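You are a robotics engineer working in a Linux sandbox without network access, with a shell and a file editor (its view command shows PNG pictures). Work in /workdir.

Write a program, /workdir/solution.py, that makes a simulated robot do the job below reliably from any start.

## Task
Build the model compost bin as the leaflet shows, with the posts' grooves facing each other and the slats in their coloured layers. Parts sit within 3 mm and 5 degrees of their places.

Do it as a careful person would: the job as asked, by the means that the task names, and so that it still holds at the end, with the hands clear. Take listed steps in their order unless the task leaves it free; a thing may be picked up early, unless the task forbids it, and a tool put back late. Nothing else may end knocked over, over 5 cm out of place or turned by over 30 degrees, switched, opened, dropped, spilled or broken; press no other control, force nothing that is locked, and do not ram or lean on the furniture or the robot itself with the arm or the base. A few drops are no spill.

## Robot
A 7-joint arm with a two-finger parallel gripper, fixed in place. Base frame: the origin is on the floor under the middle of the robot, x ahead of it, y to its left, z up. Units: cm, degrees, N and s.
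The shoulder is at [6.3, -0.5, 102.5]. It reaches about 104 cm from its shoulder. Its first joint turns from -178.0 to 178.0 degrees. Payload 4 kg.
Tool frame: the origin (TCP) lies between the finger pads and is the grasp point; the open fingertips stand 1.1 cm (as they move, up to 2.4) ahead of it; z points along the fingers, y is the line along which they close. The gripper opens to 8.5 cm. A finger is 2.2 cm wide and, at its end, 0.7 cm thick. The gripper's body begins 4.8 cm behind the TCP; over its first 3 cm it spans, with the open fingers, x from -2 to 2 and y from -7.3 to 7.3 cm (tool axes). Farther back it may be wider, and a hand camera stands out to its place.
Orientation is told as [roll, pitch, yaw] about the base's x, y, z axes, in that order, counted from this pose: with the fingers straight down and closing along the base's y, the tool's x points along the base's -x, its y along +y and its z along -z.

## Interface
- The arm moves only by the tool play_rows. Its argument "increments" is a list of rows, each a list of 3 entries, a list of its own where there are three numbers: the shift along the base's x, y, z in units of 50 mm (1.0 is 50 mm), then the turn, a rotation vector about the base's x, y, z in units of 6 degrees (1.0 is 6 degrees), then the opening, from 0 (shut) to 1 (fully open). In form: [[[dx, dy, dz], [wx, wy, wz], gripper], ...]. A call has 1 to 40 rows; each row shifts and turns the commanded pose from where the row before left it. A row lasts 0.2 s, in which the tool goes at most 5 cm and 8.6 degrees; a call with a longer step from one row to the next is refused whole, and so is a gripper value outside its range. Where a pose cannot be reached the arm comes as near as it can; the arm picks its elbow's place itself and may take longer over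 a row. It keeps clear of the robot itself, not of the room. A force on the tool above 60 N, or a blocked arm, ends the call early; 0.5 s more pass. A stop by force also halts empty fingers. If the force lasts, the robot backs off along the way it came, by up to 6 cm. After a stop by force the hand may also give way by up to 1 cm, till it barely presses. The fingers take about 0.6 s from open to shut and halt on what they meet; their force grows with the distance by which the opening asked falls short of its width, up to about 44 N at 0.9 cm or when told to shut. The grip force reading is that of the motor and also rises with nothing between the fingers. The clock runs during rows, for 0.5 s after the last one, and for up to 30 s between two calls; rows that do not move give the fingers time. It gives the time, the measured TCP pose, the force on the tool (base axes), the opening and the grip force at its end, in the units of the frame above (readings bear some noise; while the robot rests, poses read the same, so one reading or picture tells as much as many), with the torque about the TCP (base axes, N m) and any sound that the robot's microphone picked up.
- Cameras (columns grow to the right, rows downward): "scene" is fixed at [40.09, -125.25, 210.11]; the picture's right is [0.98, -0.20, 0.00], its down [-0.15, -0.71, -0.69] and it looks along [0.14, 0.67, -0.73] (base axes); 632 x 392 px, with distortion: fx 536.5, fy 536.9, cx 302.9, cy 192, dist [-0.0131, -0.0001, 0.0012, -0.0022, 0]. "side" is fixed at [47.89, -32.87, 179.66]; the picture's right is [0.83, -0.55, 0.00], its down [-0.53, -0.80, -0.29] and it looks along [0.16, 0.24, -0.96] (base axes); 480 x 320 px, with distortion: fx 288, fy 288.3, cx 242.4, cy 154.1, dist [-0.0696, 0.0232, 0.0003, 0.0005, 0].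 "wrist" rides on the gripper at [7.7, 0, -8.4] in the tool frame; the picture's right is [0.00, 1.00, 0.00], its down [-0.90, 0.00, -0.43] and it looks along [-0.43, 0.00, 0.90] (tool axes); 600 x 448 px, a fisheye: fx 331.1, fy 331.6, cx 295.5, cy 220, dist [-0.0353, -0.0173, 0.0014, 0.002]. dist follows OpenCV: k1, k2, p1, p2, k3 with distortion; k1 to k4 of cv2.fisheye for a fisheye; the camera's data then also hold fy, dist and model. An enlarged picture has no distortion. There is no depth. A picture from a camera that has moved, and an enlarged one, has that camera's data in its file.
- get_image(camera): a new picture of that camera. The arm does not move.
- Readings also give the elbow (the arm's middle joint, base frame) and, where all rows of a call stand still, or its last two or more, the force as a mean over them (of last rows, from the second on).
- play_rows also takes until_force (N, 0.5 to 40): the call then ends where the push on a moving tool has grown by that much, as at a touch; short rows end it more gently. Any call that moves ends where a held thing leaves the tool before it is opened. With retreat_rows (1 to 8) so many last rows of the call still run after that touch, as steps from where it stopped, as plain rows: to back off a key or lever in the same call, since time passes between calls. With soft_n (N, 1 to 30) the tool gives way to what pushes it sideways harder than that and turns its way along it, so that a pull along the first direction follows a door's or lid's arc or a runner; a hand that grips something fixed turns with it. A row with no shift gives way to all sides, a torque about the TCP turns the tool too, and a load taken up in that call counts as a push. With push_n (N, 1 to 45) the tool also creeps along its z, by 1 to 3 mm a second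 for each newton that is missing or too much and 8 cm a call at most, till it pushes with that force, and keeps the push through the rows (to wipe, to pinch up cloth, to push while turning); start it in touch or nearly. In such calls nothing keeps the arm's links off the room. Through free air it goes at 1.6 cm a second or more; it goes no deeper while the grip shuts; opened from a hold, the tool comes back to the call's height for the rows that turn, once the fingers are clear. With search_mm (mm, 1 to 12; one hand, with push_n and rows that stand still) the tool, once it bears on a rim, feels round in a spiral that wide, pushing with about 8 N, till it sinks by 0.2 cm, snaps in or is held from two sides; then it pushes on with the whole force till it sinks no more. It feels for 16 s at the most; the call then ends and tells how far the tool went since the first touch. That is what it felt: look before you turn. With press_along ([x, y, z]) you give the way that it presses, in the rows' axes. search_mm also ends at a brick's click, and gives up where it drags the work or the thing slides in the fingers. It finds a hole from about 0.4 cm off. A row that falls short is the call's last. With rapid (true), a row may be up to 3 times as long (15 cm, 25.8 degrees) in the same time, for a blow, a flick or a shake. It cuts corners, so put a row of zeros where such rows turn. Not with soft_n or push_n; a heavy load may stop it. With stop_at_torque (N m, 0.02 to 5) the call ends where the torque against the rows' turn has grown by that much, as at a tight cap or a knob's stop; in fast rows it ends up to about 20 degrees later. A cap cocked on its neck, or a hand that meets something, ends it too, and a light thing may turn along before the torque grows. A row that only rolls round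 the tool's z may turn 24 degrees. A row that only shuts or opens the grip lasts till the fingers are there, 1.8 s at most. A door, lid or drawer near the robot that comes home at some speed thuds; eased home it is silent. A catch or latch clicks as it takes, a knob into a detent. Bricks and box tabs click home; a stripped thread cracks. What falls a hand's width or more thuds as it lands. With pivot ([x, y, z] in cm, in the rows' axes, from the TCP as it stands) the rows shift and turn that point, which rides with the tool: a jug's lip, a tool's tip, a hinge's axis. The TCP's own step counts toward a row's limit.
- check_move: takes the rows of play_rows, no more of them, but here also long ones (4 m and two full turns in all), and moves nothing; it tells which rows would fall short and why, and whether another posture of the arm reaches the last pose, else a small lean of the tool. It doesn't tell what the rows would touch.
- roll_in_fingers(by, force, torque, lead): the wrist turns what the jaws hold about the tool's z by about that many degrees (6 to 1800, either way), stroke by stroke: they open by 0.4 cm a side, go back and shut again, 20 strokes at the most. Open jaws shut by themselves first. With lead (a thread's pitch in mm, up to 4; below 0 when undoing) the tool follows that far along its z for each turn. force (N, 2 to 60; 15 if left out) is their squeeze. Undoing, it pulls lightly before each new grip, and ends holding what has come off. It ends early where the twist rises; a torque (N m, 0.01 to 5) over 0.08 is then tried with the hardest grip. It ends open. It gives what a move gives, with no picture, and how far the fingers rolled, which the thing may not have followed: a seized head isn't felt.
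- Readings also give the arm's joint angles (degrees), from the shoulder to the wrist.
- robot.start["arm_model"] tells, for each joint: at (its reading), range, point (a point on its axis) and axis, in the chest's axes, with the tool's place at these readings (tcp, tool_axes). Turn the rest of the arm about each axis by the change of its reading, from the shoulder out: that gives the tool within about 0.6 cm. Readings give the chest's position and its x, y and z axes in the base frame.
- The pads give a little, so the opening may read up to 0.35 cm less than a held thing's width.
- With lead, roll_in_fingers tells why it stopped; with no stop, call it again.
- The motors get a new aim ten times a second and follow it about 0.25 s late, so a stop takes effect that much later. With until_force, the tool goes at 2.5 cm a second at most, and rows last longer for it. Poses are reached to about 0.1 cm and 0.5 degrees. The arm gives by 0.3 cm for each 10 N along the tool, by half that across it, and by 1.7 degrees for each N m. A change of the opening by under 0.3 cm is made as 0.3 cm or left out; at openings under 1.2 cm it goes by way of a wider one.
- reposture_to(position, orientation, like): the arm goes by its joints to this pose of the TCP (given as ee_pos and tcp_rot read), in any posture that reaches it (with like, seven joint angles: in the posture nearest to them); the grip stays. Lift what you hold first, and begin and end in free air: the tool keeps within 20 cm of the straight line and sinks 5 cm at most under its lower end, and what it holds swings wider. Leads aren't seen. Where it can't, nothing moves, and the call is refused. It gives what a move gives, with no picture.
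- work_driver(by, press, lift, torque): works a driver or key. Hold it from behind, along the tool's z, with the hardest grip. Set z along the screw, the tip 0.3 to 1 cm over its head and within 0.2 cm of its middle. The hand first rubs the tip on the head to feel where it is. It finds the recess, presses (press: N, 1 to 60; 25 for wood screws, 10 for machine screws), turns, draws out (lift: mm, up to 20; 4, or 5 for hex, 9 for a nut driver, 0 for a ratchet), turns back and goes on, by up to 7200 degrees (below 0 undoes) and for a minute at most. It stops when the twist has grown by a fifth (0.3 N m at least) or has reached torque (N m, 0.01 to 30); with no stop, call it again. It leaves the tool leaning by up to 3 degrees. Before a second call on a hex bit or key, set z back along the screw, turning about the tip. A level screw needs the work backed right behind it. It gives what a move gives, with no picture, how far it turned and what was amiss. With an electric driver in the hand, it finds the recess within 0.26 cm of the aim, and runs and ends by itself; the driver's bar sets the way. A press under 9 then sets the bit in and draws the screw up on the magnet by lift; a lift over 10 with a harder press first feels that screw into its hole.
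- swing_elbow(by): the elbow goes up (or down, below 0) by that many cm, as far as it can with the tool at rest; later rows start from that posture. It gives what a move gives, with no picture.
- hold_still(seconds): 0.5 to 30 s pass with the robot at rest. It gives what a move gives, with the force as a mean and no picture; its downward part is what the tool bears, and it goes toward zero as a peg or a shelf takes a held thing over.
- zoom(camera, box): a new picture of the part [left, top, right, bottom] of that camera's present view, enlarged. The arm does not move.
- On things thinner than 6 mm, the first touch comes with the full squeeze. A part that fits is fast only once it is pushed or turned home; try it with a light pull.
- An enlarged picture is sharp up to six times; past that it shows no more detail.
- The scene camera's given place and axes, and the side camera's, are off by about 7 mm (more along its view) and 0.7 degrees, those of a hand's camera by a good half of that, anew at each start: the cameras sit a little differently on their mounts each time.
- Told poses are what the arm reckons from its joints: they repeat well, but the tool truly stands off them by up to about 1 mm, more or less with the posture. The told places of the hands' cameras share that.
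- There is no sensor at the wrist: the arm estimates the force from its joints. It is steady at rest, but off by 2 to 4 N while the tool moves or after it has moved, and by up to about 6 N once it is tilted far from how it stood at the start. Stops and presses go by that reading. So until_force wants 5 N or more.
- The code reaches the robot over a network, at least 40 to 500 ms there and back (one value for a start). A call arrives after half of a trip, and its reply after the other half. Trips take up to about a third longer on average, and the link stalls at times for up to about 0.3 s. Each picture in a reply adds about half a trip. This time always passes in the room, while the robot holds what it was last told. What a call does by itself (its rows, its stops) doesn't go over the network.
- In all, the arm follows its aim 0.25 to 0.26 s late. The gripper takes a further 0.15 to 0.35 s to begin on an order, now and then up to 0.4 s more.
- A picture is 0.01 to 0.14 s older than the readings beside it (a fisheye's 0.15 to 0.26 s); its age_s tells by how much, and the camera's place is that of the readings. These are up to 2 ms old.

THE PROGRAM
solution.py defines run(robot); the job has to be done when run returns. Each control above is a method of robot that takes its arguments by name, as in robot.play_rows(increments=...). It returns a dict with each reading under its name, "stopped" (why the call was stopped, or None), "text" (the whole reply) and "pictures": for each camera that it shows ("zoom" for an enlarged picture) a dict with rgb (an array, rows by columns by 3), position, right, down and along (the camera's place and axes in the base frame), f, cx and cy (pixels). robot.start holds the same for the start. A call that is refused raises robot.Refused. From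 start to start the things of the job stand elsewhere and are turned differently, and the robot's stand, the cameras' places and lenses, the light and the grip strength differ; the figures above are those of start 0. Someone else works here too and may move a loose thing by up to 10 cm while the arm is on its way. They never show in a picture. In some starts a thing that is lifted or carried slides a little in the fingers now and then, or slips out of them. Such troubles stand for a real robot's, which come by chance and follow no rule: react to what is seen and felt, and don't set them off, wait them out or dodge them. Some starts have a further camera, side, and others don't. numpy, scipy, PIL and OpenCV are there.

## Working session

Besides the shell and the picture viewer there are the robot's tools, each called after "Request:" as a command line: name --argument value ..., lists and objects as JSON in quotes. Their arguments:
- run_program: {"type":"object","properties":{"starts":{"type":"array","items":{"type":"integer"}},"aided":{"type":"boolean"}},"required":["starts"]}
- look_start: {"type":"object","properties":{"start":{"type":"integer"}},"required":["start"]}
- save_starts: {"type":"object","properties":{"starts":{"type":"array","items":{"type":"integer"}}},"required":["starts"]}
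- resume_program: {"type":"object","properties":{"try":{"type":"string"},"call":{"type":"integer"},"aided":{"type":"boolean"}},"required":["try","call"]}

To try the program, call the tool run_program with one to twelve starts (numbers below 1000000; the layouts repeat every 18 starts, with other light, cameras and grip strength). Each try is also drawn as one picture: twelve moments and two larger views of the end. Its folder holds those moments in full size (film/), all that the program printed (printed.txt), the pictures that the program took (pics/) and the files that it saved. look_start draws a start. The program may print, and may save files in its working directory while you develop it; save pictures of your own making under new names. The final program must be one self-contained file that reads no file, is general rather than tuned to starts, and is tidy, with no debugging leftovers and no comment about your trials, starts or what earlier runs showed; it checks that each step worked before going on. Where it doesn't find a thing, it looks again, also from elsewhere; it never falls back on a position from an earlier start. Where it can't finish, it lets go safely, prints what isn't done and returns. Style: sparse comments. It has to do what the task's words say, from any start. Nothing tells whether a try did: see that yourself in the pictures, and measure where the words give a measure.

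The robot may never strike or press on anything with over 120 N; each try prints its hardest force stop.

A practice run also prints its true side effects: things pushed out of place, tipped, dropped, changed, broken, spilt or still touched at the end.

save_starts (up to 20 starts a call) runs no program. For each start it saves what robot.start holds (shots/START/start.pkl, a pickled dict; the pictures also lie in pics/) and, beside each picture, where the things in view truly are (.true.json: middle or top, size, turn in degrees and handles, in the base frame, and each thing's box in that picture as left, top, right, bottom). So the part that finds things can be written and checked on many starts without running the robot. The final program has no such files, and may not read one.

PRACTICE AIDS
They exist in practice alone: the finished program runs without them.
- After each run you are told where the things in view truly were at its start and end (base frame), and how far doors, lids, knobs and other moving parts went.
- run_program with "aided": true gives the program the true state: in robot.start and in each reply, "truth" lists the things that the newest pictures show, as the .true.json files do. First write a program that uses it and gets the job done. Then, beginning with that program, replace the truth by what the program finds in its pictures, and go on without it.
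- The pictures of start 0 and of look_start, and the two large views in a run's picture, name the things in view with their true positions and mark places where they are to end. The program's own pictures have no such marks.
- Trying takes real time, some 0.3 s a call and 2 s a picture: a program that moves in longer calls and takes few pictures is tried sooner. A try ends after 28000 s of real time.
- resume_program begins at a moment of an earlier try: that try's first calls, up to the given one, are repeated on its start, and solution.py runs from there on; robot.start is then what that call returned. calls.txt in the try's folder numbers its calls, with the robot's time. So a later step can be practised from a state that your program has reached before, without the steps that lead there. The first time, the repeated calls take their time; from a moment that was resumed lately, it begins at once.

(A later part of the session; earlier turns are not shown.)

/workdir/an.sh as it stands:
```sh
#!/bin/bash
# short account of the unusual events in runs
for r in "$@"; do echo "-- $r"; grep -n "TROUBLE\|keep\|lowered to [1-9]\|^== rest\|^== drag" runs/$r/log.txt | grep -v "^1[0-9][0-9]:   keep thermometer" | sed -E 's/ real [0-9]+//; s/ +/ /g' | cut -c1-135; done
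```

Request:
run_program --starts '[118,120,121,122,123,124,125,126,127,128,129,130]'

```text
start 118: the program ran to its end; ended at 1368 s after 626 calls; force stops 0; side effects: none; picture: runs/039_start118/film.png
truly, at the start (base frame, cm): compost bin base middle [57.2, -15.9, 75.1], turned -92.0 degrees; brown slat middle [62.3, 5.1, 76.0], turned -92.0 degrees; brown slat middle [67.3, 5.0, 76.0], turned -92.0 degrees; brown slat middle [42.3, 5.7, 76.0], turned -92.0 degrees; brown slat middle [47.3, 5.6, 76.0], turned -92.0 degrees; green slat middle [47.8, 21.3, 76.0], turned -92.0 degrees; green slat middle [52.8, 21.1, 76.0], turned -92.0 degrees; green slat middle [57.7, 21.0, 76.0], turned -92.0 degrees; green slat middle [57.3, 5.3, 76.0], turned -92.0 degrees; yellow slat middle [42.8, 21.4, 76.0], turned -92.0 degrees; yellow slat middle [67.7, 20.7, 76.0], turned -92.0 degrees; yellow slat middle [52.3, 5.4, 76.0], turned -92.0 degrees; yellow slat middle [62.7, 20.8, 76.0], turned -92.0 degrees; grooved post middle [44.3, -32.9, 79.9], turned -2.0 degrees; grooved post middle [44.1, -39.7, 79.9], turned -92.0 degrees; grooved post middle [43.9, -46.5, 79.9], turned 178.0 degrees
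truly, at the end (base frame, cm): compost bin base middle [57.2, -15.9, 75.1], turned -92.0 degrees; brown slat middle [64.2, -16.0, 77.8], turned 88.0 degrees; brown slat middle [50.2, -15.6, 77.8], turned -92.0 degrees; brown slat middle [57.5, -8.9, 77.8], turned 178.0 degrees; brown slat middle [57.1, -22.8, 77.8], turned -2.0 degrees; green slat middle [57.5, -8.9, 81.0], turned -2.0 degrees; green slat middle [64.3, -16.1, 81.0], turned -92.0 degrees; green slat middle [50.2, -15.6, 81.0], turned -92.0 degrees; green slat middle [57.0, -22.8, 81.0], turned 178.0 degrees; yellow slat middle [57.4, -8.9, 84.2], turned -2.0 degrees; yellow slat middle [50.2, -15.6, 84.2], turned -92.0 degrees; yellow slat middle [57.0, -22.9, 84.2], turned -2.0 degrees; yellow slat middle [64.3, -16.1, 84.2], turned -92.0 degrees; grooved post middle [50.4, -8.6, 80.3], turned -93.0 degrees; grooved post middle [64.0, -23.1, 80.3], turned 88.0 degrees; grooved post middle [64.5, -9.1, 80.3], turned 178.0 degrees
built 19 real 1376 s waiting 865 sim 1368.1 pics 130

start 120: the program ran to its end; ended at 1296 s after 630 calls; force stops 0; side effects: none; picture: runs/039_start120/film.png
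truly, at the start (base frame, cm): compost bin base middle [63.1, -16.5, 75.1], turned -87.0 degrees; brown slat middle [68.3, 5.2, 76.0], turned -93.0 degrees; brown slat middle [73.3, 5.0, 76.0], turned -93.0 degrees; brown slat middle [48.3, 6.2, 76.0], turned -93.0 degrees; brown slat middle [53.3, 6.0, 76.0], turned -93.0 degrees; green slat middle [54.1, 21.6, 76.0], turned -93.0 degrees; green slat middle [59.1, 21.4, 76.0], turned -93.0 degrees; green slat middle [64.1, 21.1, 76.0], turned -93.0 degrees; green slat middle [63.3, 5.5, 76.0], turned -93.0 degrees; yellow slat middle [49.1, 21.9, 76.0], turned -93.0 degrees; yellow slat middle [74.0, 20.6, 76.0], turned -93.0 degrees; yellow slat middle [58.3, 5.7, 76.0], turned -93.0 degrees; yellow slat middle [69.0, 20.9, 76.0], turned -93.0 degrees; grooved post middle [48.5, -32.9, 79.9], turned -1.0 degrees; grooved post middle [48.4, -39.7, 79.9], turned -91.0 degrees; grooved post middle [48.3, -46.5, 79.9], turned 179.0 degrees
truly, at the end (base frame, cm): compost bin base middle [63.1, -16.5, 75.1], turned -87.0 degrees; brown slat middle [56.1, -17.0, 77.8], turned 94.0 degrees; brown slat middle [70.1, -16.1, 77.8], turned -87.0 degrees; brown slat middle [62.7, -9.5, 77.8], turned -177.0 degrees; brown slat middle [63.5, -23.5, 77.8], turned 3.0 degrees; green slat middle [62.7, -9.6, 81.0], turned 3.0 degrees; green slat middle [70.1, -16.1, 81.0], turned -87.0 degrees; green slat middle [56.1, -17.0, 81.0], turned -86.0 degrees; green slat middle [63.5, -23.5, 81.0], turned -177.0 degrees; yellow slat middle [62.6, -9.6, 84.2], turned 3.0 degrees; yellow slat middle [70.1, -16.1, 84.2], turned 93.0 degrees; yellow slat middle [63.5, -23.5, 84.2], turned -176.0 degrees; yellow slat middle [56.1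, -17.0, 84.2], turned -86.0 degrees; grooved post middle [56.5, -23.9, 80.3], turned 3.0 degrees; grooved post middle [70.5, -23.1, 80.3], turned 93.0 degrees; grooved post middle [55.6, -9.9, 80.3], turned -87.0 degrees
built 19 real 1414 s waiting 842 sim 1295.5 pics 131

start 121: the program ran to its end; ended at 1759 s after 721 calls; force stops 0; side effects: none; picture: runs/039_start121/film.png
truly, at the start (base frame, cm): compost bin base middle [55.1, -4.0, 75.1], turned -90.0 degrees; brown slat middle [63.5, 16.0, 76.0], turned -90.0 degrees; brown slat middle [68.5, 16.0, 76.0], turned -90.0 degrees; brown slat middle [43.5, 16.0, 76.0], turned -90.0 degrees; brown slat middle [48.5, 16.0, 76.0], turned -90.0 degrees; green slat middle [48.5, 31.7, 76.0], turned -90.0 degrees; green slat middle [53.5, 31.7, 76.0], turned -90.0 degrees; green slat middle [58.5, 31.7, 76.0], turned -90.0 degrees; green slat middle [58.5, 16.0, 76.0], turned -90.0 degrees; yellow slat middle [43.5, 31.7, 76.0], turned -90.0 degrees; yellow slat middle [68.5, 31.7, 76.0], turned -90.0 degrees; yellow slat middle [53.5, 16.0, 76.0], turned -90.0 degrees; yellow slat middle [63.5, 31.7, 76.0], turned -90.0 degrees; grooved post middle [44.0, -22.4, 79.9], turned -3.0 degrees; grooved post middle [43.6, -29.2, 79.9], turned -93.0 degrees; grooved post middle [43.3, -36.0, 79.9], turned 177.0 degrees
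truly, at the end (base frame, cm): compost bin base middle [55.1, -4.0, 75.1], turned -90.0 degrees; brown slat middle [62.1, -4.0, 77.8], turned 90.0 degrees; brown slat middle [48.1, -4.0, 77.8], turned 90.0 degrees; brown slat middle [55.1, 3.0, 77.8], turned -180.0 degrees; brown slat middle [55.1, -11.0, 77.8], turned -180.0 degrees; green slat middle [55.0, 3.0, 81.0], turned 180.0 degrees; green slat middle [62.0, -4.0, 81.0], turned 90.0 degrees; green slat middle [48.0, -4.1, 81.0], turned -90.0 degrees; green slat middle [55.1, -11.0, 81.0], turned 1.0 degrees; yellow slat middle [55.0, -11.0, 84.2], turned -180.0 degrees; yellow slat middle [48.0, -4.1, 84.2], turned 90.0 degrees; yellow slat middle [55.0, 3.0, 84.2], turned -180.0 degrees; yellow slat middle [62.1, -4.0, 84.2], turned -90.0 degrees; grooved post middle [62.1, -11.0, 80.3], turned 90.0 degrees; grooved post middle [48.0, 3.0, 80.3], turned -90.0 degrees; grooved post middle [48.1, -11.0, 80.3], turned 0.0 degrees
trouble: a part slipped out of the fingers
trouble: a part slipped out of the fingers
built 19 real 1619 s waiting 1050 sim 1758.8 pics 147

start 122: the program ran to its end; ended at 1945 s after 851 calls; force stops 0; side effects: none; picture: runs/039_start122/film.png
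truly, at the start (base frame, cm): compost bin base middle [65.0, -20.6, 75.1], turned -86.0 degrees; brown slat middle [73.5, 1.0, 76.0], turned -90.0 degrees; brown slat middle [78.5, 1.0, 76.0], turned -90.0 degrees; brown slat middle [53.5, 1.0, 76.0], turned -90.0 degrees; brown slat middle [58.5, 1.0, 76.0], turned -90.0 degrees; green slat middle [58.5, 16.7, 76.0], turned -90.0 degrees; green slat middle [63.5, 16.7, 76.0], turned -90.0 degrees; green slat middle [68.5, 16.7, 76.0], turned -90.0 degrees; green slat middle [68.5, 1.0, 76.0], turned -90.0 degrees; yellow slat middle [53.5, 16.7, 76.0], turned -90.0 degrees; yellow slat middle [78.5, 16.7, 76.0], turned -90.0 degrees; yellow slat middle [63.5, 1.0, 76.0], turned -90.0 degrees; yellow slat middle [73.5, 16.7, 76.0], turned -90.0 degrees; grooved post middle [52.7, -36.8, 79.9], turned 0.0 degrees; grooved post middle [52.6, -43.6, 79.9], turned -90.0 degrees; grooved post middle [52.6, -50.4, 79.9], turned 180.0 degrees
truly, at the end (base frame, cm): compost bin base middle [65.0, -20.6, 75.1], turned -86.0 degrees; brown slat middle [72.0, -20.1, 77.8], turned -85.0 degrees; brown slat middle [78.7, 1.0, 76.0], turned -90.0 degrees; brown slat middle [65.5, -27.6, 77.8], turned -176.0 degrees; brown slat middle [58.0, -21.2, 77.8], turned -86.0 degrees; green slat middle [58.5, 16.7, 76.0], turned -90.0 degrees; green slat middle [63.5, 16.7, 76.0], turned -90.0 degrees; green slat middle [68.5, 16.7, 76.0], turned -90.0 degrees; green slat middle [68.5, 1.0, 76.0], turned -90.0 degrees; yellow slat middle [53.5, 16.7, 76.0], turned -90.0 degrees; yellow slat middle [53.5, 0.9, 76.0], turned 90.0 degrees; yellow slat middle [63.5, 1.0, 76.0], turned -90.0 degrees; yellow slat middle [58.5, 1.0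, 76.0], turned -90.0 degrees; grooved post middle [58.5, -28.2, 80.3], turned 4.0 degrees; grooved post middle [57.4, -14.2, 80.3], turned -86.0 degrees; grooved post middle [71.4, -13.1, 80.3], turned -176.0 degrees
trouble: a part slipped out of the fingers
trouble: a part slipped out of the fingers
trouble: a part slipped out of the fingers
trouble: the hand cannot get at the brown slat
trouble: the hand cannot get at the brown slat
trouble: the hand cannot get at the brown slat
trouble: the hand cannot get at the brown slat
trouble: the hand cannot get at the brown slat
trouble: the hand cannot get at the brown slat
built 8 real 1777 s waiting 1019 sim 1945.1 pics 216
Not done (the hand cannot get at the brown slat): brown slat, green slat, green slat, green slat, green slat, yellow slat, yellow slat, yellow slat, yellow slat, lid, thermometer

start 123: the program ran to its end; ended at 1391 s after 686 calls; force stops 0; side effects: none; picture: runs/039_start123/film.png
truly, at the start (base frame, cm): compost bin base middle [54.4, -14.2, 75.1], turned -90.0 degrees; brown slat middle [63.5, 6.0, 76.0], turned -90.0 degrees; brown slat middle [68.5, 6.0, 76.0], turned -90.0 degrees; brown slat middle [43.5, 6.0, 76.0], turned -90.0 degrees; brown slat middle [48.5, 6.0, 76.0], turned -90.0 degrees; green slat middle [48.5, 21.7, 76.0], turned -90.0 degrees; green slat middle [53.5, 21.7, 76.0], turned -90.0 degrees; green slat middle [58.5, 21.7, 76.0], turned -90.0 degrees; green slat middle [58.5, 6.0, 76.0], turned -90.0 degrees; yellow slat middle [43.5, 21.7, 76.0], turned -90.0 degrees; yellow slat middle [68.5, 21.7, 76.0], turned -90.0 degrees; yellow slat middle [53.5, 6.0, 76.0], turned -90.0 degrees; yellow slat middle [63.5, 21.7, 76.0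], turned -90.0 degrees; grooved post middle [43.3, -33.1, 79.9], turned -1.0 degrees; grooved post middle [43.2, -39.9, 79.9], turned -91.0 degrees; grooved post middle [43.1, -46.7, 79.9], turned 179.0 degrees
truly, at the end (base frame, cm): compost bin base middle [54.4, -14.2, 75.1], turned -90.0 degrees; brown slat middle [47.4, -14.2, 77.8], turned -90.0 degrees; brown slat middle [61.4, -14.2, 77.8], turned 90.0 degrees; brown slat middle [54.4, -7.3, 77.8], turned 180.0 degrees; brown slat middle [54.4, -21.2, 77.8], turned -180.0 degrees; green slat middle [54.4, -7.3, 81.0], turned 0.0 degrees; green slat middle [61.4, -14.2, 81.0], turned -90.0 degrees; green slat middle [47.3, -14.3, 81.0], turned -90.0 degrees; green slat middle [54.4, -21.2, 81.0], turned 180.0 degrees; yellow slat middle [54.3, -7.3, 84.2], turned 0.0 degrees; yellow slat middle [47.3, -14.3, 84.2], turned 90.0 degrees; yellow slat middle [61.4, -14.3, 84.2], turned -90.0 degrees; yellow slat middle [54.5, -21.2, 84.2], turned 0.0 degrees; grooved post middle [47.3, -7.2, 80.3], turned -90.0 degrees; grooved post middle [61.4, -21.2, 80.3], turned 90.0 degrees; grooved post middle [61.4, -7.2, 80.3], turned -180.0 degrees
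trouble: the brown slat has shifted too far in the fingers
built 19 real 1482 s waiting 904 sim 1390.5 pics 147

start 124: the program ran to its end; ended at 1260 s after 601 calls; force stops 0; side effects: none; picture: runs/039_start124/film.png
truly, at the start (base frame, cm): compost bin base middle [54.5, -19.9, 75.1], turned -98.0 degrees; brown slat middle [63.5, 1.0, 76.0], turned -90.0 degrees; brown slat middle [68.5, 1.0, 76.0], turned -90.0 degrees; brown slat middle [43.5, 1.0, 76.0], turned -90.0 degrees; brown slat middle [48.5, 1.0, 76.0], turned -90.0 degrees; green slat middle [48.5, 16.7, 76.0], turned -90.0 degrees; green slat middle [53.5, 16.7, 76.0], turned -90.0 degrees; green slat middle [58.5, 16.7, 76.0], turned -90.0 degrees; green slat middle [58.5, 1.0, 76.0], turned -90.0 degrees; yellow slat middle [43.5, 16.7, 76.0], turned -90.0 degrees; yellow slat middle [68.5, 16.7, 76.0], turned -90.0 degrees; yellow slat middle [53.5, 1.0, 76.0], turned -90.0 degrees; yellow slat middle [63.5, 16.7, 76.0], turned -90.0 degrees; grooved post middle [43.3, -37.7, 79.9], turned 2.0 degrees; grooved post middle [43.5, -44.5, 79.9], turned -88.0 degrees; grooved post middle [43.7, -51.3, 79.9], turned -178.0 degrees
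truly, at the end (base frame, cm): compost bin base middle [54.5, -19.9, 75.1], turned -98.0 degrees; brown slat middle [61.5, -20.9, 77.8], turned -98.0 degrees; brown slat middle [47.6, -18.9, 77.8], turned -98.0 degrees; brown slat middle [55.5, -13.0, 77.8], turned 172.0 degrees; brown slat middle [53.6, -26.8, 77.8], turned -8.0 degrees; green slat middle [55.5, -13.0, 81.0], turned -8.0 degrees; green slat middle [53.5, -26.8, 81.0], turned 172.0 degrees; green slat middle [47.6, -18.9, 81.0], turned -98.0 degrees; green slat middle [61.4, -20.9, 81.0], turned 82.0 degrees; yellow slat middle [47.5, -18.9, 84.2], turned 82.0 degrees; yellow slat middle [55.5, -13.0, 84.2], turned 172.0 degrees; yellow slat middle [61.4, -20.9, 84.2], turned -98.0 degrees; yellow slat middle [53.5, -26.8, 84.2], turned 172.0 degrees; grooved post middle [48.6, -12.0, 80.3], turned -98.0 degrees; grooved post middle [60.5, -27.8, 80.3], turned 82.0 degrees; grooved post middle [62.4, -14.0, 80.3], turned 172.0 degrees
built 19 real 1323 s waiting 822 sim 1260.2 pics 121

start 125: the program ran to its end; ended at 1242 s after 598 calls; force stops 0; side effects: none; picture: runs/039_start125/film.png
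truly, at the start (base frame, cm): compost bin base middle [64.0, -4.0, 75.1], turned -94.0 degrees; brown slat middle [73.5, 16.0, 76.0], turned -90.0 degrees; brown slat middle [78.5, 16.0, 76.0], turned -90.0 degrees; brown slat middle [53.5, 16.0, 76.0], turned -90.0 degrees; brown slat middle [58.5, 16.0, 76.0], turned -90.0 degrees; green slat middle [58.5, 31.7, 76.0], turned -90.0 degrees; green slat middle [63.5, 31.7, 76.0], turned -90.0 degrees; green slat middle [68.5, 31.7, 76.0], turned -90.0 degrees; green slat middle [68.5, 16.0, 76.0], turned -90.0 degrees; yellow slat middle [53.5, 31.7, 76.0], turned -90.0 degrees; yellow slat middle [78.5, 31.7, 76.0], turned -90.0 degrees; yellow slat middle [63.5, 16.0, 76.0], turned -90.0 degrees; yellow slat middle [73.5, 31.7, 76.0], turned -90.0 degrees; grooved post middle [54.5, -22.3, 79.9], turned -2.0 degrees; grooved post middle [54.2, -29.1, 79.9], turned -92.0 degrees; grooved post middle [54.0, -35.9, 79.9], turned 178.0 degrees
truly, at the end (base frame, cm): compost bin base middle [64.0, -4.0, 75.1], turned -94.0 degrees; brown slat middle [71.0, -4.5, 77.8], turned 86.0 degrees; brown slat middle [57.1, -3.5, 77.8], turned 86.0 degrees; brown slat middle [63.6, -11.0, 77.8], turned 176.0 degrees; brown slat middle [64.5, 3.0, 77.8], turned -4.0 degrees; green slat middle [63.6, -11.0, 81.0], turned -4.0 degrees; green slat middle [71.1, -4.5, 81.0], turned 86.0 degrees; green slat middle [57.0, -3.5, 81.0], turned 86.0 degrees; green slat middle [64.5, 3.0, 81.0], turned -4.0 degrees; yellow slat middle [63.6, -11.0, 84.2], turned 175.0 degrees; yellow slat middle [71.1, -4.5, 84.2], turned 86.0 degrees; yellow slat middle [64.5, 3.0, 84.2], turned -4.0 degrees; yellow slat middle [57.1, -3.5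, 84.2], turned -94.0 degrees; grooved post middle [57.6, 3.5, 80.3], turned -94.0 degrees; grooved post middle [70.6, -11.5, 80.3], turned 86.0 degrees; grooved post middle [71.5, 2.5, 80.3], turned 176.0 degrees
built 19 real 1290 s waiting 798 sim 1241.8 pics 119

start 126: the program ran to its end; ended at 1287 s after 606 calls; force stops 0; side effects: none; picture: runs/039_start126/film.png
truly, at the start (base frame, cm): compost bin base middle [64.1, -9.5, 75.1], turned -94.0 degrees; brown slat middle [73.5, 11.0, 76.0], turned -90.0 degrees; brown slat middle [78.5, 11.0, 76.0], turned -90.0 degrees; brown slat middle [53.5, 11.0, 76.0], turned -90.0 degrees; brown slat middle [58.5, 11.0, 76.0], turned -90.0 degrees; green slat middle [58.5, 26.7, 76.0], turned -90.0 degrees; green slat middle [63.5, 26.7, 76.0], turned -90.0 degrees; green slat middle [68.5, 26.7, 76.0], turned -90.0 degrees; green slat middle [68.5, 11.0, 76.0], turned -90.0 degrees; yellow slat middle [53.5, 26.7, 76.0], turned -90.0 degrees; yellow slat middle [78.5, 26.7, 76.0], turned -90.0 degrees; yellow slat middle [63.5, 11.0, 76.0], turned -90.0 degrees; yellow slat middle [73.5, 26.7, 76.0], turned -90.0 degrees; grooved post middle [53.0, -26.0, 79.9], turned -3.0 degrees; grooved post middle [52.7, -32.8, 79.9], turned -93.0 degrees; grooved post middle [52.3, -39.6, 79.9], turned 177.0 degrees
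truly, at the end (base frame, cm): compost bin base middle [64.1, -9.5, 75.1], turned -94.0 degrees; brown slat middle [71.1, -9.9, 77.8], turned 87.0 degrees; brown slat middle [57.1, -9.1, 77.8], turned 87.0 degrees; brown slat middle [64.6, -2.5, 77.8], turned 177.0 degrees; brown slat middle [63.6, -16.5, 77.8], turned -3.0 degrees; green slat middle [64.5, -2.5, 81.0], turned 177.0 degrees; green slat middle [63.6, -16.4, 81.0], turned 177.0 degrees; green slat middle [57.1, -9.1, 81.0], turned -93.0 degrees; green slat middle [71.1, -9.9, 81.0], turned 86.0 degrees; yellow slat middle [64.5, -2.6, 84.2], turned 176.0 degrees; yellow slat middle [57.1, -9.1, 84.2], turned 87.0 degrees; yellow slat middle [63.7, -16.5, 84.2], turned -3.0 degrees; yellow slat middle [71.2, -9.9, 84.2], turned -94.0 degrees; grooved post middle [71.5, -3.0, 80.3], turned 177.0 degrees; grooved post middle [70.7, -16.9, 80.3], turned 86.0 degrees; grooved post middle [57.5, -2.1, 80.3], turned -94.0 degrees
trouble: a part slipped out of the fingers
built 19 real 1349 s waiting 844 sim 1286.9 pics 125

start 127: the program ran to its end; ended at 1511 s after 664 calls; force stops 0; side effects: none; picture: runs/039_start127/film.png
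truly, at the start (base frame, cm): compost bin base middle [63.2, -10.7, 75.1], turned -90.0 degrees; brown slat middle [68.5, 11.0, 76.0], turned -90.0 degrees; brown slat middle [73.5, 11.0, 76.0], turned -90.0 degrees; brown slat middle [48.5, 11.0, 76.0], turned -90.0 degrees; brown slat middle [53.5, 11.0, 76.0], turned -90.0 degrees; green slat middle [53.5, 26.7, 76.0], turned -90.0 degrees; green slat middle [58.5, 26.7, 76.0], turned -90.0 degrees; green slat middle [63.5, 26.7, 76.0], turned -90.0 degrees; green slat middle [63.5, 11.0, 76.0], turned -90.0 degrees; yellow slat middle [48.5, 26.7, 76.0], turned -90.0 degrees; yellow slat middle [73.5, 26.7, 76.0], turned -90.0 degrees; yellow slat middle [58.5, 11.0, 76.0], turned -90.0 degrees; yellow slat middle [68.5, 26.7, 76.0], turned -90.0 degrees; grooved post middle [48.8, -26.4, 79.9], turned -6.0 degrees; grooved post middle [48.1, -33.2, 79.9], turned -96.0 degrees; grooved post middle [47.3, -39.9, 79.9], turned 174.0 degrees
truly, at the end (base frame, cm): compost bin base middle [63.2, -10.7, 75.1], turned -90.0 degrees; brown slat middle [56.3, -10.8, 77.8], turned 90.0 degrees; brown slat middle [70.3, -10.7, 77.8], turned 90.0 degrees; brown slat middle [63.3, -3.7, 77.8], turned -179.0 degrees; brown slat middle [63.3, -17.7, 77.8], turned 1.0 degrees; green slat middle [63.3, -3.8, 81.0], turned 1.0 degrees; green slat middle [70.3, -10.7, 81.0], turned 90.0 degrees; green slat middle [56.3, -10.8, 81.0], turned 90.0 degrees; green slat middle [63.3, -17.7, 81.0], turned -180.0 degrees; yellow slat middle [63.3, -17.7, 84.2], turned 180.0 degrees; yellow slat middle [56.3, -10.8, 84.2], turned 90.0 degrees; yellow slat middle [70.3, -10.8, 84.2], turned 91.0 degrees; yellow slat middle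 [63.2, -3.7, 84.2], turned 1.0 degrees; grooved post middle [70.3, -17.7, 80.3], turned 90.0 degrees; grooved post middle [56.2, -3.8, 80.3], turned -90.0 degrees; grooved post middle [70.2, -3.7, 80.3], turned 180.0 degrees
trouble: a part slipped out of the fingers
built 19 real 1461 s waiting 960 sim 1511.0 pics 137

start 128: the program ran to its end; ended at 1182 s after 596 calls; force stops 0; side effects: none; picture: runs/039_start128/film.png
truly, at the start (base frame, cm): compost bin base middle [58.7, -4.3, 75.1], turned -89.0 degrees; brown slat middle [68.5, 16.0, 76.0], turned -90.0 degrees; brown slat middle [73.5, 16.0, 76.0], turned -90.0 degrees; brown slat middle [48.5, 16.0, 76.0], turned -90.0 degrees; brown slat middle [53.5, 16.0, 76.0], turned -90.0 degrees; green slat middle [53.5, 31.7, 76.0], turned -90.0 degrees; green slat middle [58.5, 31.7, 76.0], turned -90.0 degrees; green slat middle [63.5, 31.7, 76.0], turned -90.0 degrees; green slat middle [63.5, 16.0, 76.0], turned -90.0 degrees; yellow slat middle [48.5, 31.7, 76.0], turned -90.0 degrees; yellow slat middle [73.5, 31.7, 76.0], turned -90.0 degrees; yellow slat middle [58.5, 16.0, 76.0], turned -90.0 degrees; yellow slat middle [68.5, 31.7, 76.0], turned -90.0 degrees; grooved post middle [45.7, -22.7, 79.9], turned 0.0 degrees; grooved post middle [45.7, -29.5, 79.9], turned -90.0 degrees; grooved post middle [45.7, -36.3, 79.9], turned 180.0 degrees
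truly, at the end (base frame, cm): compost bin base middle [58.7, -4.4, 75.1], turned -89.0 degrees; brown slat middle [51.7, -4.5, 77.8], turned -89.0 degrees; brown slat middle [65.8, -4.3, 77.8], turned 91.0 degrees; brown slat middle [58.8, -11.4, 77.8], turned 1.0 degrees; brown slat middle [58.7, 2.6, 77.8], turned -179.0 degrees; green slat middle [58.7, 2.6, 81.0], turned 1.0 degrees; green slat middle [65.7, -4.3, 81.0], turned 91.0 degrees; green slat middle [51.7, -4.4, 81.0], turned 90.0 degrees; green slat middle [58.8, -11.3, 81.0], turned -179.0 degrees; yellow slat middle [58.6, 2.6, 84.2], turned -179.0 degrees; yellow slat middle [65.8, -4.3, 84.2], turned -89.0 degrees; yellow slat middle [51.7, -4.5, 84.2], turned 91.0 degrees; yellow slat middle [58.8, -11.3, 84.2], turned -179.0 degrees; grooved post middle [51.7, 2.6, 80.3], turned -89.0 degrees; grooved post middle [65.8, -11.2, 80.3], turned 91.0 degrees; grooved post middle [51.8, -11.5, 80.3], turned 1.0 degrees
built 19 real 1272 s waiting 787 sim 1181.8 pics 120

start 129: the program ran to its end; ended at 1363 s after 643 calls; force stops 0; side effects: none; picture: runs/039_start129/film.png
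truly, at the start (base frame, cm): compost bin base middle [56.6, -9.6, 75.1], turned 90.0 degrees; brown slat middle [68.5, 11.0, 76.0], turned -90.0 degrees; brown slat middle [73.5, 11.0, 76.0], turned -90.0 degrees; brown slat middle [48.5, 11.0, 76.0], turned -90.0 degrees; brown slat middle [53.5, 11.0, 76.0], turned -90.0 degrees; green slat middle [53.5, 26.7, 76.0], turned -90.0 degrees; green slat middle [58.5, 26.7, 76.0], turned -90.0 degrees; green slat middle [63.5, 26.7, 76.0], turned -90.0 degrees; green slat middle [63.5, 11.0, 76.0], turned -90.0 degrees; yellow slat middle [48.5, 26.7, 76.0], turned -90.0 degrees; yellow slat middle [73.5, 26.7, 76.0], turned -90.0 degrees; yellow slat middle [58.5, 11.0, 76.0], turned -90.0 degrees; yellow slat middle [68.5, 26.7, 76.0], turned -90.0 degrees; grooved post middle [48.4, -27.2, 79.9], turned -4.0 degrees; grooved post middle [48.0, -34.0, 79.9], turned -94.0 degrees; grooved post middle [47.5, -40.8, 79.9], turned 176.0 degrees
truly, at the end (base frame, cm): compost bin base middle [56.6, -9.6, 75.1], turned 90.0 degrees; brown slat middle [49.6, -9.7, 77.8], turned -89.0 degrees; brown slat middle [63.6, -9.6, 77.8], turned -89.0 degrees; brown slat middle [56.7, -16.7, 77.8], turned -179.0 degrees; brown slat middle [56.5, -2.7, 77.8], turned -179.0 degrees; green slat middle [56.4, -2.7, 81.0], turned 1.0 degrees; green slat middle [56.6, -16.6, 81.0], turned 1.0 degrees; green slat middle [49.6, -9.8, 81.0], turned 91.0 degrees; green slat middle [63.6, -9.6, 81.0], turned 91.0 degrees; yellow slat middle [56.4, -2.7, 84.2], turned 1.0 degrees; yellow slat middle [49.6, -9.7, 84.2], turned -89.0 degrees; yellow slat middle [56.6, -16.6, 84.2], turned 0.0 degrees; yellow slat middle [63.6, -9.6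, 84.2], turned -89.0 degrees; grooved post middle [49.5, -2.7, 80.3], turned -90.0 degrees; grooved post middle [63.7, -16.6, 80.3], turned 91.0 degrees; grooved post middle [49.7, -16.7, 80.3], turned 1.0 degrees
trouble: a part slipped out of the fingers
built 19 real 1412 s waiting 896 sim 1362.7 pics 135

start 130: the program ran to its end; ended at 1416 s after 656 calls; force stops 0; side effects: none; picture: runs/039_start130/film.png
truly, at the start (base frame, cm): compost bin base middle [53.7, -14.7, 75.1], turned -93.0 degrees; brown slat middle [63.5, 5.9, 76.0], turned -90.0 degrees; brown slat middle [68.5, 5.9, 76.0], turned -90.0 degrees; brown slat middle [43.5, 5.9, 76.0], turned -90.0 degrees; brown slat middle [48.5, 5.9, 76.0], turned -90.0 degrees; green slat middle [48.5, 21.6, 76.0], turned -90.0 degrees; green slat middle [53.5, 21.6, 76.0], turned -90.0 degrees; green slat middle [58.5, 21.6, 76.0], turned -90.0 degrees; green slat middle [58.5, 5.9, 76.0], turned -90.0 degrees; yellow slat middle [43.5, 21.6, 76.0], turned -90.0 degrees; yellow slat middle [68.5, 21.6, 76.0], turned -90.0 degrees; yellow slat middle [53.5, 5.9, 76.0], turned -90.0 degrees; yellow slat middle [63.5, 21.6, 76.0], turned -90.0 degrees; grooved post middle [41.9, -31.9, 79.9], turned -2.0 degrees; grooved post middle [41.6, -38.7, 79.9], turned -92.0 degrees; grooved post middle [41.4, -45.5, 79.9], turned 178.0 degrees
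truly, at the end (base frame, cm): compost bin base middle [53.7, -14.7, 75.1], turned -93.0 degrees; brown slat middle [60.7, -15.1, 77.8], turned -93.0 degrees; brown slat middle [46.6, -14.4, 77.8], turned 87.0 degrees; brown slat middle [54.1, -7.8, 77.8], turned 177.0 degrees; brown slat middle [53.3, -21.7, 77.8], turned -3.0 degrees; green slat middle [54.1, -7.8, 81.0], turned -3.0 degrees; green slat middle [60.7, -15.2, 81.0], turned -93.0 degrees; green slat middle [46.7, -14.3, 81.0], turned 87.0 degrees; green slat middle [53.3, -21.7, 81.0], turned 177.0 degrees; yellow slat middle [53.3, -21.7, 84.2], turned -4.0 degrees; yellow slat middle [46.6, -14.4, 84.2], turned 87.0 degrees; yellow slat middle [60.7, -15.2, 84.2], turned -93.0 degrees; yellow slat middle [54.0, -7.8, 84.2], turned -3.0 degrees; grooved post middle [46.3, -21.3, 80.3], turned -3.0 degrees; grooved post middle [60.3, -22.1, 80.3], turned 87.0 degrees; grooved post middle [47.0, -7.4, 80.3], turned -93.0 degrees
built 19 real 1463 s waiting 910 sim 1415.8 pics 132
```

```bash
cd /workdir && ./an.sh 039_start122 039_start121 039_start123 && grep -n "" runs/039_start122/log.txt | tail -n 150 | cut -c1-170 | head -110
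```

```text
-- 039_start122
310:TROUBLE Trouble('a part slipped out of the fingers') t 445.4 call 198 [78.04 -0.4 82.17]
318: keep brown slat 0.78 gap -0.55 [78.76 0.9 75.9 ] [-0. 1. -0.] [0.26 0. 0.96] 
326:TROUBLE Trouble('a part slipped out of the fingers') t 508.1 call 222 [73.42 2.31 81.8 ]
334: keep brown slat 0.66 gap -0.63 [73.47 0.91 75.93] [ 0.01 1. -0.03] [0.04 0.03 1. ] 
349:TROUBLE Trouble('a part slipped out of the fingers') t 572.4 call 246 [72.73 -1.19 83.44]
359: keep brown slat 0.77 gap -0.02 [71.27 0.61 75.5 ] [0.12 0.99 0. ] [-0.99 0.12 0. ] 
360:== drag brown slat [71.27 0.61 75.5 ] [2. 0.1 0. ] lean 0 heading 120 [71.27 0.61 78.2 ] t 604.9 call 261
373: keep brown slat 0.88 gap -0.00 [72.62 0.56 75.51] [-0.13 -0.99 0. ] [-0.99 0.13 0. ] 
427:== rest z90 [ 57.72 -37.93] brown slat [72.62 0.56 75.51] z90 cost 35.2 leans 0 0 w 3.2 [-4. 2.18 1.6 ] t 845.0 call 341
461: keep brown slat 0.96 gap 0.01 [ 59.1 -39.16 75.53] [ 0.87 0.5 -0. ] [-0.5 0.87 0. ] 
462:== rest z90 [58.56 -0.68] brown slat [ 59.1 -39.16 75.53] z90 cost 21.6 leans 65 -25 w 3.2 [-2.11 -1.83 1.6 ] t 954.3 call 374
490: keep brown slat 0.78 gap -0.47 [58.5 0.86 80.7 ] [-0. 0. 1.] [-0.05 -1. 0. ] 
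521:== rest z0 [53.54 0.91] yellow slat [78.49 16.56 76.01] z0 cost 2.5 leans 10 10 w 0.6 [-0.25 0. 4.1 ] t 1156.9 call 444
543: keep yellow slat 0.85 gap -0.53 [53.55 0.89 75.92] [ 0. -1. 0.] [-0.01 0. 1. ] 
544:== rest z0 [58.55 0.92] yellow slat [73.52 16.57 75.95] z0 cost 2.1 leans 0 0 w 0.6 [0. 0. 3.82] t 1226.2 call 475
566: keep yellow slat 0.83 gap -0.51 [58.53 0.9 75.91] [ 0. -1. -0.] [-0.03 -0. 1. ] 
567:TROUBLE Trouble('the hand cannot get at the brown slat') t 1297.9 call 507 [ 50.81 -12.25 88.84]
583: keep brown slat 0.86 gap -0.57 [78.75 0.9 75.93] [-0. 1. -0.01] [0.26 0.01 0.97] 
585:TROUBLE Trouble('the hand cannot get at the brown slat') t 1426.7 call 575 [ 70.5 -11.99 91.82]
601: keep brown slat 0.83 gap -0.56 [78.77 0.92 75.93] [-0. 1. -0.01] [0.24 0.01 0.97] 
603:TROUBLE Trouble('the hand cannot get at the brown slat') t 1550.4 call 642 [ 70.48 -12.29 91.77]
619: keep brown slat 0.79 gap -0.61 [78.75 0.91 75.91] [-0. 1. -0.01] [0.26 0.01 0.97] 
621:TROUBLE Trouble('the hand cannot get at the brown slat') t 1677.7 call 711 [ 70.53 -11.99 91.8 ]
637: keep brown slat 0.91 gap -0.59 [78.77 0.9 75.91] [-0. 1. -0.01] [0.24 0.01 0.97] 
639:TROUBLE Trouble('the hand cannot get at the brown slat') t 1802.9 call 779 [ 70.57 -11.96 91.7 ]
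656: keep brown slat 0.93 gap -0.59 [78.74 0.92 75.9 ] [-0. 1. -0.01] [0.26 0.01 0.97] 
658:TROUBLE Trouble('the hand cannot get at the brown slat') t 1929.1 call 847 [ 70.47 -12. 91.84]
-- 039_start121
472:TROUBLE Trouble('a part slipped out of the fingers') t 949.4 call 382 [69.03 -9.32 94.68]
481: keep green slat 0.83 gap -0.01 [69.09 -7.68 75.62] [-0. 1. 0.] [-0.01 -0. 1. ] 
584: keep yellow slat 0.58 gap -1.17 [48.05 -2.64 84. ] [0. 1. 0.01] [-0.07 -0.01 1. ] 
594:TROUBLE Trouble('a part slipped out of the fingers') t 1309.2 call 533 [66.97 12.97 81.07]
604: keep yellow slat 0.93 gap -0.12 [66.92 20. 76.78] [-0. 1. 0.] [-0.01 -0. 1. ] 
691:== rest z76 [ 55.89 -41.38] thermometer [ 57.28 -20.42 75.72] z91 cost 13.9 leans 17 32 w 3.6 [-1.22 0. 0.2 ] t 1600.9 call 659
703: keep thermometer 0.76 gap -0.00 [ 54.59 -43.58 76.44] [ 0.11 0.2 -0.97] [0.47 0.85 0.23] 
-- 039_start123
304: lowered to 1.28 (0, 0)
430: lowered to 1.23 (0, 0)
438:TROUBLE Trouble('the brown slat has shifted too far in the fingers') t 704.6 call 343 [ 47.8 -14.18 98.03]
441:== rest z0 [63.32 6.14] brown slat [43.28 6.06 76.05] z0 cost 10.6 leans 32 32 w 0.6 [ 1.58 -0.05 4.14] t 710.4 call 346
459: keep brown slat 0.74 gap -0.56 [63.2 6.26 76.01] [-0. 1. -0.] [0.01 0. 1. ] 
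684:== rest z100 [ 56.16 -50.36] thermometer [ 56.02 -26.98 78.14] z180 cost 20.6 leans -28 52 w 0.4 [-0.54 0.54 -3.83] t 1263.2 call 6
697: keep thermometer 0.71 gap 0.14 [ 57.59 -47.25 76.69] [-0.11 -0.18 -0.98] [-0.49 -0.85 0.21] 
509:    h 7.55 [-0.11  0.02 -0.07 -0.01  0.32  0.18] [-0.8  0.   0.8] [-0.24, -0.05, 0.25]
510:    h 5.95 [-0.06 -0.   -0.07 -0.01  0.32  0.18] [-3.1  0.1 -0.2] [-0.18, -0.44, 0.55]
511:    h 4.35 [-0.05  0.03 -0.11 -0.01  0.32  0.18] [-2.2 -1.1 -1.3] [-0.14, -0.34, 0.48]
512:    h 2.75 [-0.08 -0.03 -0.17 -0.01  0.32  0.18] [ 0.7 -1.9 -0.9] [0.13, 0.23, 0.28]
513:    h 1.15 [-0.14 -0.   -0.11 -0.01  0.32  0.18] [-2.8 -1.4  0.5] [-0.04, -0.42, 0.35]
514:    h -0.25 [-0.07 -0.01  0.18  0.    0.23  0.21] [-3.4  0.3  5.4] [-0.11, -0.16, 0.43]
515:  lowered to -0.01 (0, 0)
516:   off [-0.1   0.03 -0.17] [-0.01  0.09 -0.03] [-13.9, 68.4, -26.3, 18.7, 43.8, 91.2, 101.4]
517:        colour brown slat 0.96 edges 1.00
518:        colour brown slat 0.95 edges 1.00
519:  [063] refit brown slat share 1.00 shot 94 [ 72.01 -20.25  79.37] 94.5 moved [ 0.03  0.   -0.01  0.06  0.    0.14]
520:  adopted ('slat', 1, 0) 0.05 [ 0.03  0.   -0.01  0.06  0.    0.14]
521:== rest z0 [53.54  0.91] yellow slat [78.49 16.56 76.01] z0 cost 2.5 leans 10 10 w 0.6 [-0.25  0.    4.1 ] t 1156.9 real 1302 call 444
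522:   elbow [3.7, 66.7, -40.8, 17.6, 28.7, 93.0, 74.7]
523:        colour yellow slat 0.94 edges 0.94
524:        colour yellow slat 0.94 edges 0.94
525:  [064] refit yellow slat share 0.94 shot 95 [78.49 16.65 74.36] 90.0 moved [ 0.    0.09 -0.05  0.12 -0.01 -0.04]
526:  closed 0.59 20.7 [-0.2 -0.4  0.8] [-0.05  0.01  0.11  0.07 -0.13  0.46]
527:  lifted 0.59 [ 0.7 -0.7 -2.2] [-0.04, -0.05, 0.06] [ 0.01  0.03  0.03  0.06 -0.03  0.48]
528:   carry 19 heights 4.0 5.2 6.2
529:  [065] refit slot share 1.00 shot 96 [53.48  0.89 75.18] 90.0 moved [-0.06 -0.01  0.   -0.    0.   -0.09]
530:  [066] grip yellow slat share 0.97 shot 97 [60.56  4.86 80.24] -89.7 moved [ 0.07  0.01  0.02 -0.12  0.03 -0.01]
531:   settled 2 0.049
532:    h -0.25 [ 0.08  0.01  0.31 -0.33 -0.07  0.21] [-2.2 -0.8  6.2] [-0.24, -0.02, 0.18]
533:  lowered to -0.01 (0, 0)
534:   elbow [-53.6, 14.6, -35.7, 120.5, 2.5, 28.7, 19.4]
535:   lump yellow slat [53.48  0.89 76.79] shots 97 100 (array([53.58,  0.8 , 76.47]), array([ 0., -1.,  0.]))
536:        colour yellow slat 0.98 edges 0.85
537:        colour yellow slat 0.98 edges 0.85
538:        colour yellow slat 0.98 edges 0.85
539:        colour yellow slat 0.98 edges 0.85
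540:        colour yellow slat 0.00 edges 0.00
541:        colour yellow slat 0.98 edges 0.85
542:  [067] examine yellow slat share 0.85 shot 100 [53.53  0.89 77.52] -89.7 moved [-0.02 -0.    0.12 -0.26 -1.77  0.12]
543:   keep yellow slat 0.85 gap -0.53 [53.55  0.89 75.92] [ 0. -1.  0.] [-0.01  0.    1.  ] 
544:== rest z0 [58.55  0.92] yellow slat [73.52 16.57 75.95] z0 cost 2.1 leans 0 0 w 0.6 [0.   0.   3.82] t 1226.2 real 1350 call 475
545:   elbow [8.8, 65.4, -36.0, 19.4, 32.7, 98.8, 70.1]
546:        colour yellow slat 0.93 edges 0.97
547:        colour yellow slat 0.93 edges 0.97
548:  [068] refit yellow slat share 0.97 shot 101 [73.48 16.63 74.36] 90.0 moved [-0.04  0.06  0.01 -0.01  0.01 -0.04]
549:  closed 0.59 20.7 [-1.8 -0.5 -0.8] [0.05 0.06 0.06 0.03 0.16 0.16]
550:  lifted 0.59 [-0.2 -0.4 -1. ] [-0.1, -0.1, 0.02] [0.04 0.04 0.03 0.03 0.16 0.26]
551:   carry 14 heights 3.0 4.8 6.2
552:   elbow [-18.4, 49.1, -29.4, 76.8, 25.1, 60.8, 75.5]
553:  [069] refit slot share 1.00 shot 102 [58.49  0.91 75.2 ] 90.0 moved [-0.06 -0.01  0.   -0.    0.   -0.08]
554:  [070] grip yellow slat share 0.97 shot 103 [62.1  -3.04 80.23] 90.3 moved [-0.    0.03  0.   -0.06 -0.34  0.01]
555:   settled 3 0.049
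556:    h -0.25 [ 0.04  0.09  0.27 -0.14 -0.16  0.23] [-1.5  0.4  3.5] [-0.11, -0.08, 0.06]
557:  lowered to -0.02 (0, 0)
558:   lump yellow slat [58.49  0.91 76.79] shots 103 106 (array([58.55,  0.88, 76.53]), array([ 0.  , -1.  , -0.01]))
559:        colour yellow slat 0.96 edges 0.83
560:        colour yellow slat 0.96 edges 0.83
561:        colour yellow slat 0.96 edges 0.83
562:        colour yellow slat 0.96 edges 0.83
563:        colour yellow slat 0.13 edges 0.37
564:        colour yellow slat 0.96 edges 0.83
565:  [071] examine yellow slat share 0.83 shot 106 [58.49  0.9  77.51] -89.8 moved [-0.04 -0.01  0.1  -0.12 -1.98 -0.07]
566:   keep yellow slat 0.83 gap -0.51 [58.53  0.9  75.91] [ 0. -1. -0.] [-0.03 -0.    1.  ] 
567:TROUBLE Trouble('the hand cannot get at the brown slat') t 1297.9 call 507 [ 50.81 -12.25  88.84]
568:  [072] refit base share 0.97 shot 112 [ 65.02 -20.69  76.19] 4.4 moved [ 0.02  0.01  0.   -0.   -0.   -0.02]
569:  (refit rack share 0.74) [66.03  8.73 75.19] -0.1
570:      colour 1.00 [66.03  8.73]
571:  (refit tray share 0.92) [ 64.5  -48.48  75.19] -0.2
572:      colour 1.00 [ 64.47 -48.47]
573:spots brown slat [(array([78.8,  5.4]), 1.447), (array([78.8, -3. ]), 1.438), (array([78.8,  0.8]), 1.393), (array([ 70.2, -54. ]), 0.145)]
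574:   lump brown slat [78.8   5.4  76.79] shots 120 124 (array([78.68,  1.16, 77.29]), array([ 0.01, -1.  , -0.06]))
575:   lump brown slat [78.68  1.16 76.79] shots 124 128 (array([78.6 ,  1.01, 77.69]), array([ 0.01, -1.  , -0.02]))
576:        colour brown slat 0.99 edges 0.86
577:        colour brown slat 0.99 edges 0.86
578:        colour brown slat 0.99 edges 0.86
579:        colour brown slat 0.99 edges 0.86
580:        colour brown slat 0.65 edges 0.20
581:        colour brown slat 0.89 edges 0.32
582:  [073] examine brown slat share 0.86 shot 128 [78.33  0.89 74.38] 90.0 moved [ 0.11  0.02  0.01 -0.41 -1.13  0.08]
583:   keep brown slat 0.86 gap -0.57 [78.75  0.9  75.93] [-0.    1.   -0.01] [0.26 0.01 0.97] 
584:  [074] survey ['base', 'brown slat', 'brown slat', 'brown slat', 'brown slat', 'green slat', 'green slat', 'green slat', 'green slat', 'holder', 'lid', 'post', 'post
585:TROUBLE Trouble('the hand cannot get at the brown slat') t 1426.7 call 575 [ 70.5  -11.99  91.82]
586:  [075] refit base share 1.00 shot 134 [ 65.02 -20.71  76.19] 4.4 moved [ 0.01 -0.01  0.    0.    0.    0.  ]
587:  (refit rack share 0.98) [66.05  8.71 75.19] 0.1
588:      colour 1.00 [66.03  8.73]
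589:  (refit tray share 1.00) [ 64.51 -48.53  75.19] -0.5
590:      colour 1.00 [ 64.5  -48.48]
591:spots brown slat [(array([78.8, -3.2]), 1.432), (array([78.8,  5.4]), 1.431), (array([78.8,  0.6]), 1.393), (array([ 79., -80.]), 0.483)]
592:   lump brown slat [78.8  -3.2  76.79] shots 142 146 (array([78.71,  0.9 , 77.29]), array([ 0.  ,  1.  , -0.01]))
593:   lump brown slat [78.71  0.9  76.79] shots 146 150 (array([78.62,  1.  , 77.69]), array([ 0.  , -1.  , -0.02]))
594:        colour brown slat 0.99 edges 0.81
595:        colour brown slat 0.99 edges 0.81
596:        colour brown slat 0.99 edges 0.83
597:        colour brown slat 0.99 edges 0.81
598:        colour brown slat 0.99 edges 0.81
599:        colour brown slat 0.64 edges 0.28
600:  [076] examine brown slat share 0.83 shot 150 [78.38  0.91 74.38] 90.0 moved [ 0.13 -0.03  0.01 -0.29 -2.01  0.04]
601:   keep brown slat 0.83 gap -0.56 [78.77  0.92 75.93] [-0.    1.   -0.01] [0.24 0.01 0.97] 
602:  [077] survey ['base', 'brown slat', 'brown slat', 'brown slat', 'brown slat', 'green slat', 'green slat', 'green slat', 'green slat', 'holder', 'lid', 'post', 'post
603:TROUBLE Trouble('the hand cannot get at the brown slat') t 1550.4 call 642 [ 70.48 -12.29  91.77]
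604:  [078] refit base share 0.98 shot 156 [ 65.01 -20.7   76.19] 4.4 moved [-0.01  0.01  0.   -0.    0.   -0.02]
605:  (refit rack share 1.00) [66.02  8.88 75.19] 0.0
606:      colour 1.00 [66.05  8.71]
607:  (refit tray share 1.00) [ 64.47 -48.48  75.19] -0.3
608:      colour 1.00 [ 64.51 -48.53]
609:spots brown slat [(array([78.8,  5.4]), 1.443), (array([78.8, -3.2]), 1.435), (array([78.8,  0.6]), 1.4), (array([ 70., -54.]), 0.145)]
610:   lump brown slat [78.8   5.4  76.79] shots 164 168 (array([78.66,  1.19, 77.29]), array([ 0.01, -1.  , -0.06]))
611:   lump brown slat [78.66  1.19 76.79] shots 168 172 (array([78.62,  0.99, 77.67]), array([ 0.01, -1.  , -0.02]))
612:        colour brown slat 0.99 edges 0.79
613:        colour brown slat 0.99 edges 0.79
614:        colour brown slat 0.99 edges 0.79
615:        colour brown slat 0.99 edges 0.79
616:        colour brown slat 0.99 edges 0.79
617:        colour brown slat 0.99 edges 0.79
618:  [079] examine brown slat share 0.79 shot 172 [78.34  0.89 74.36] 90.0 moved [ 0.1  -0.02  0.   -0.57 -1.03  0.03]
```

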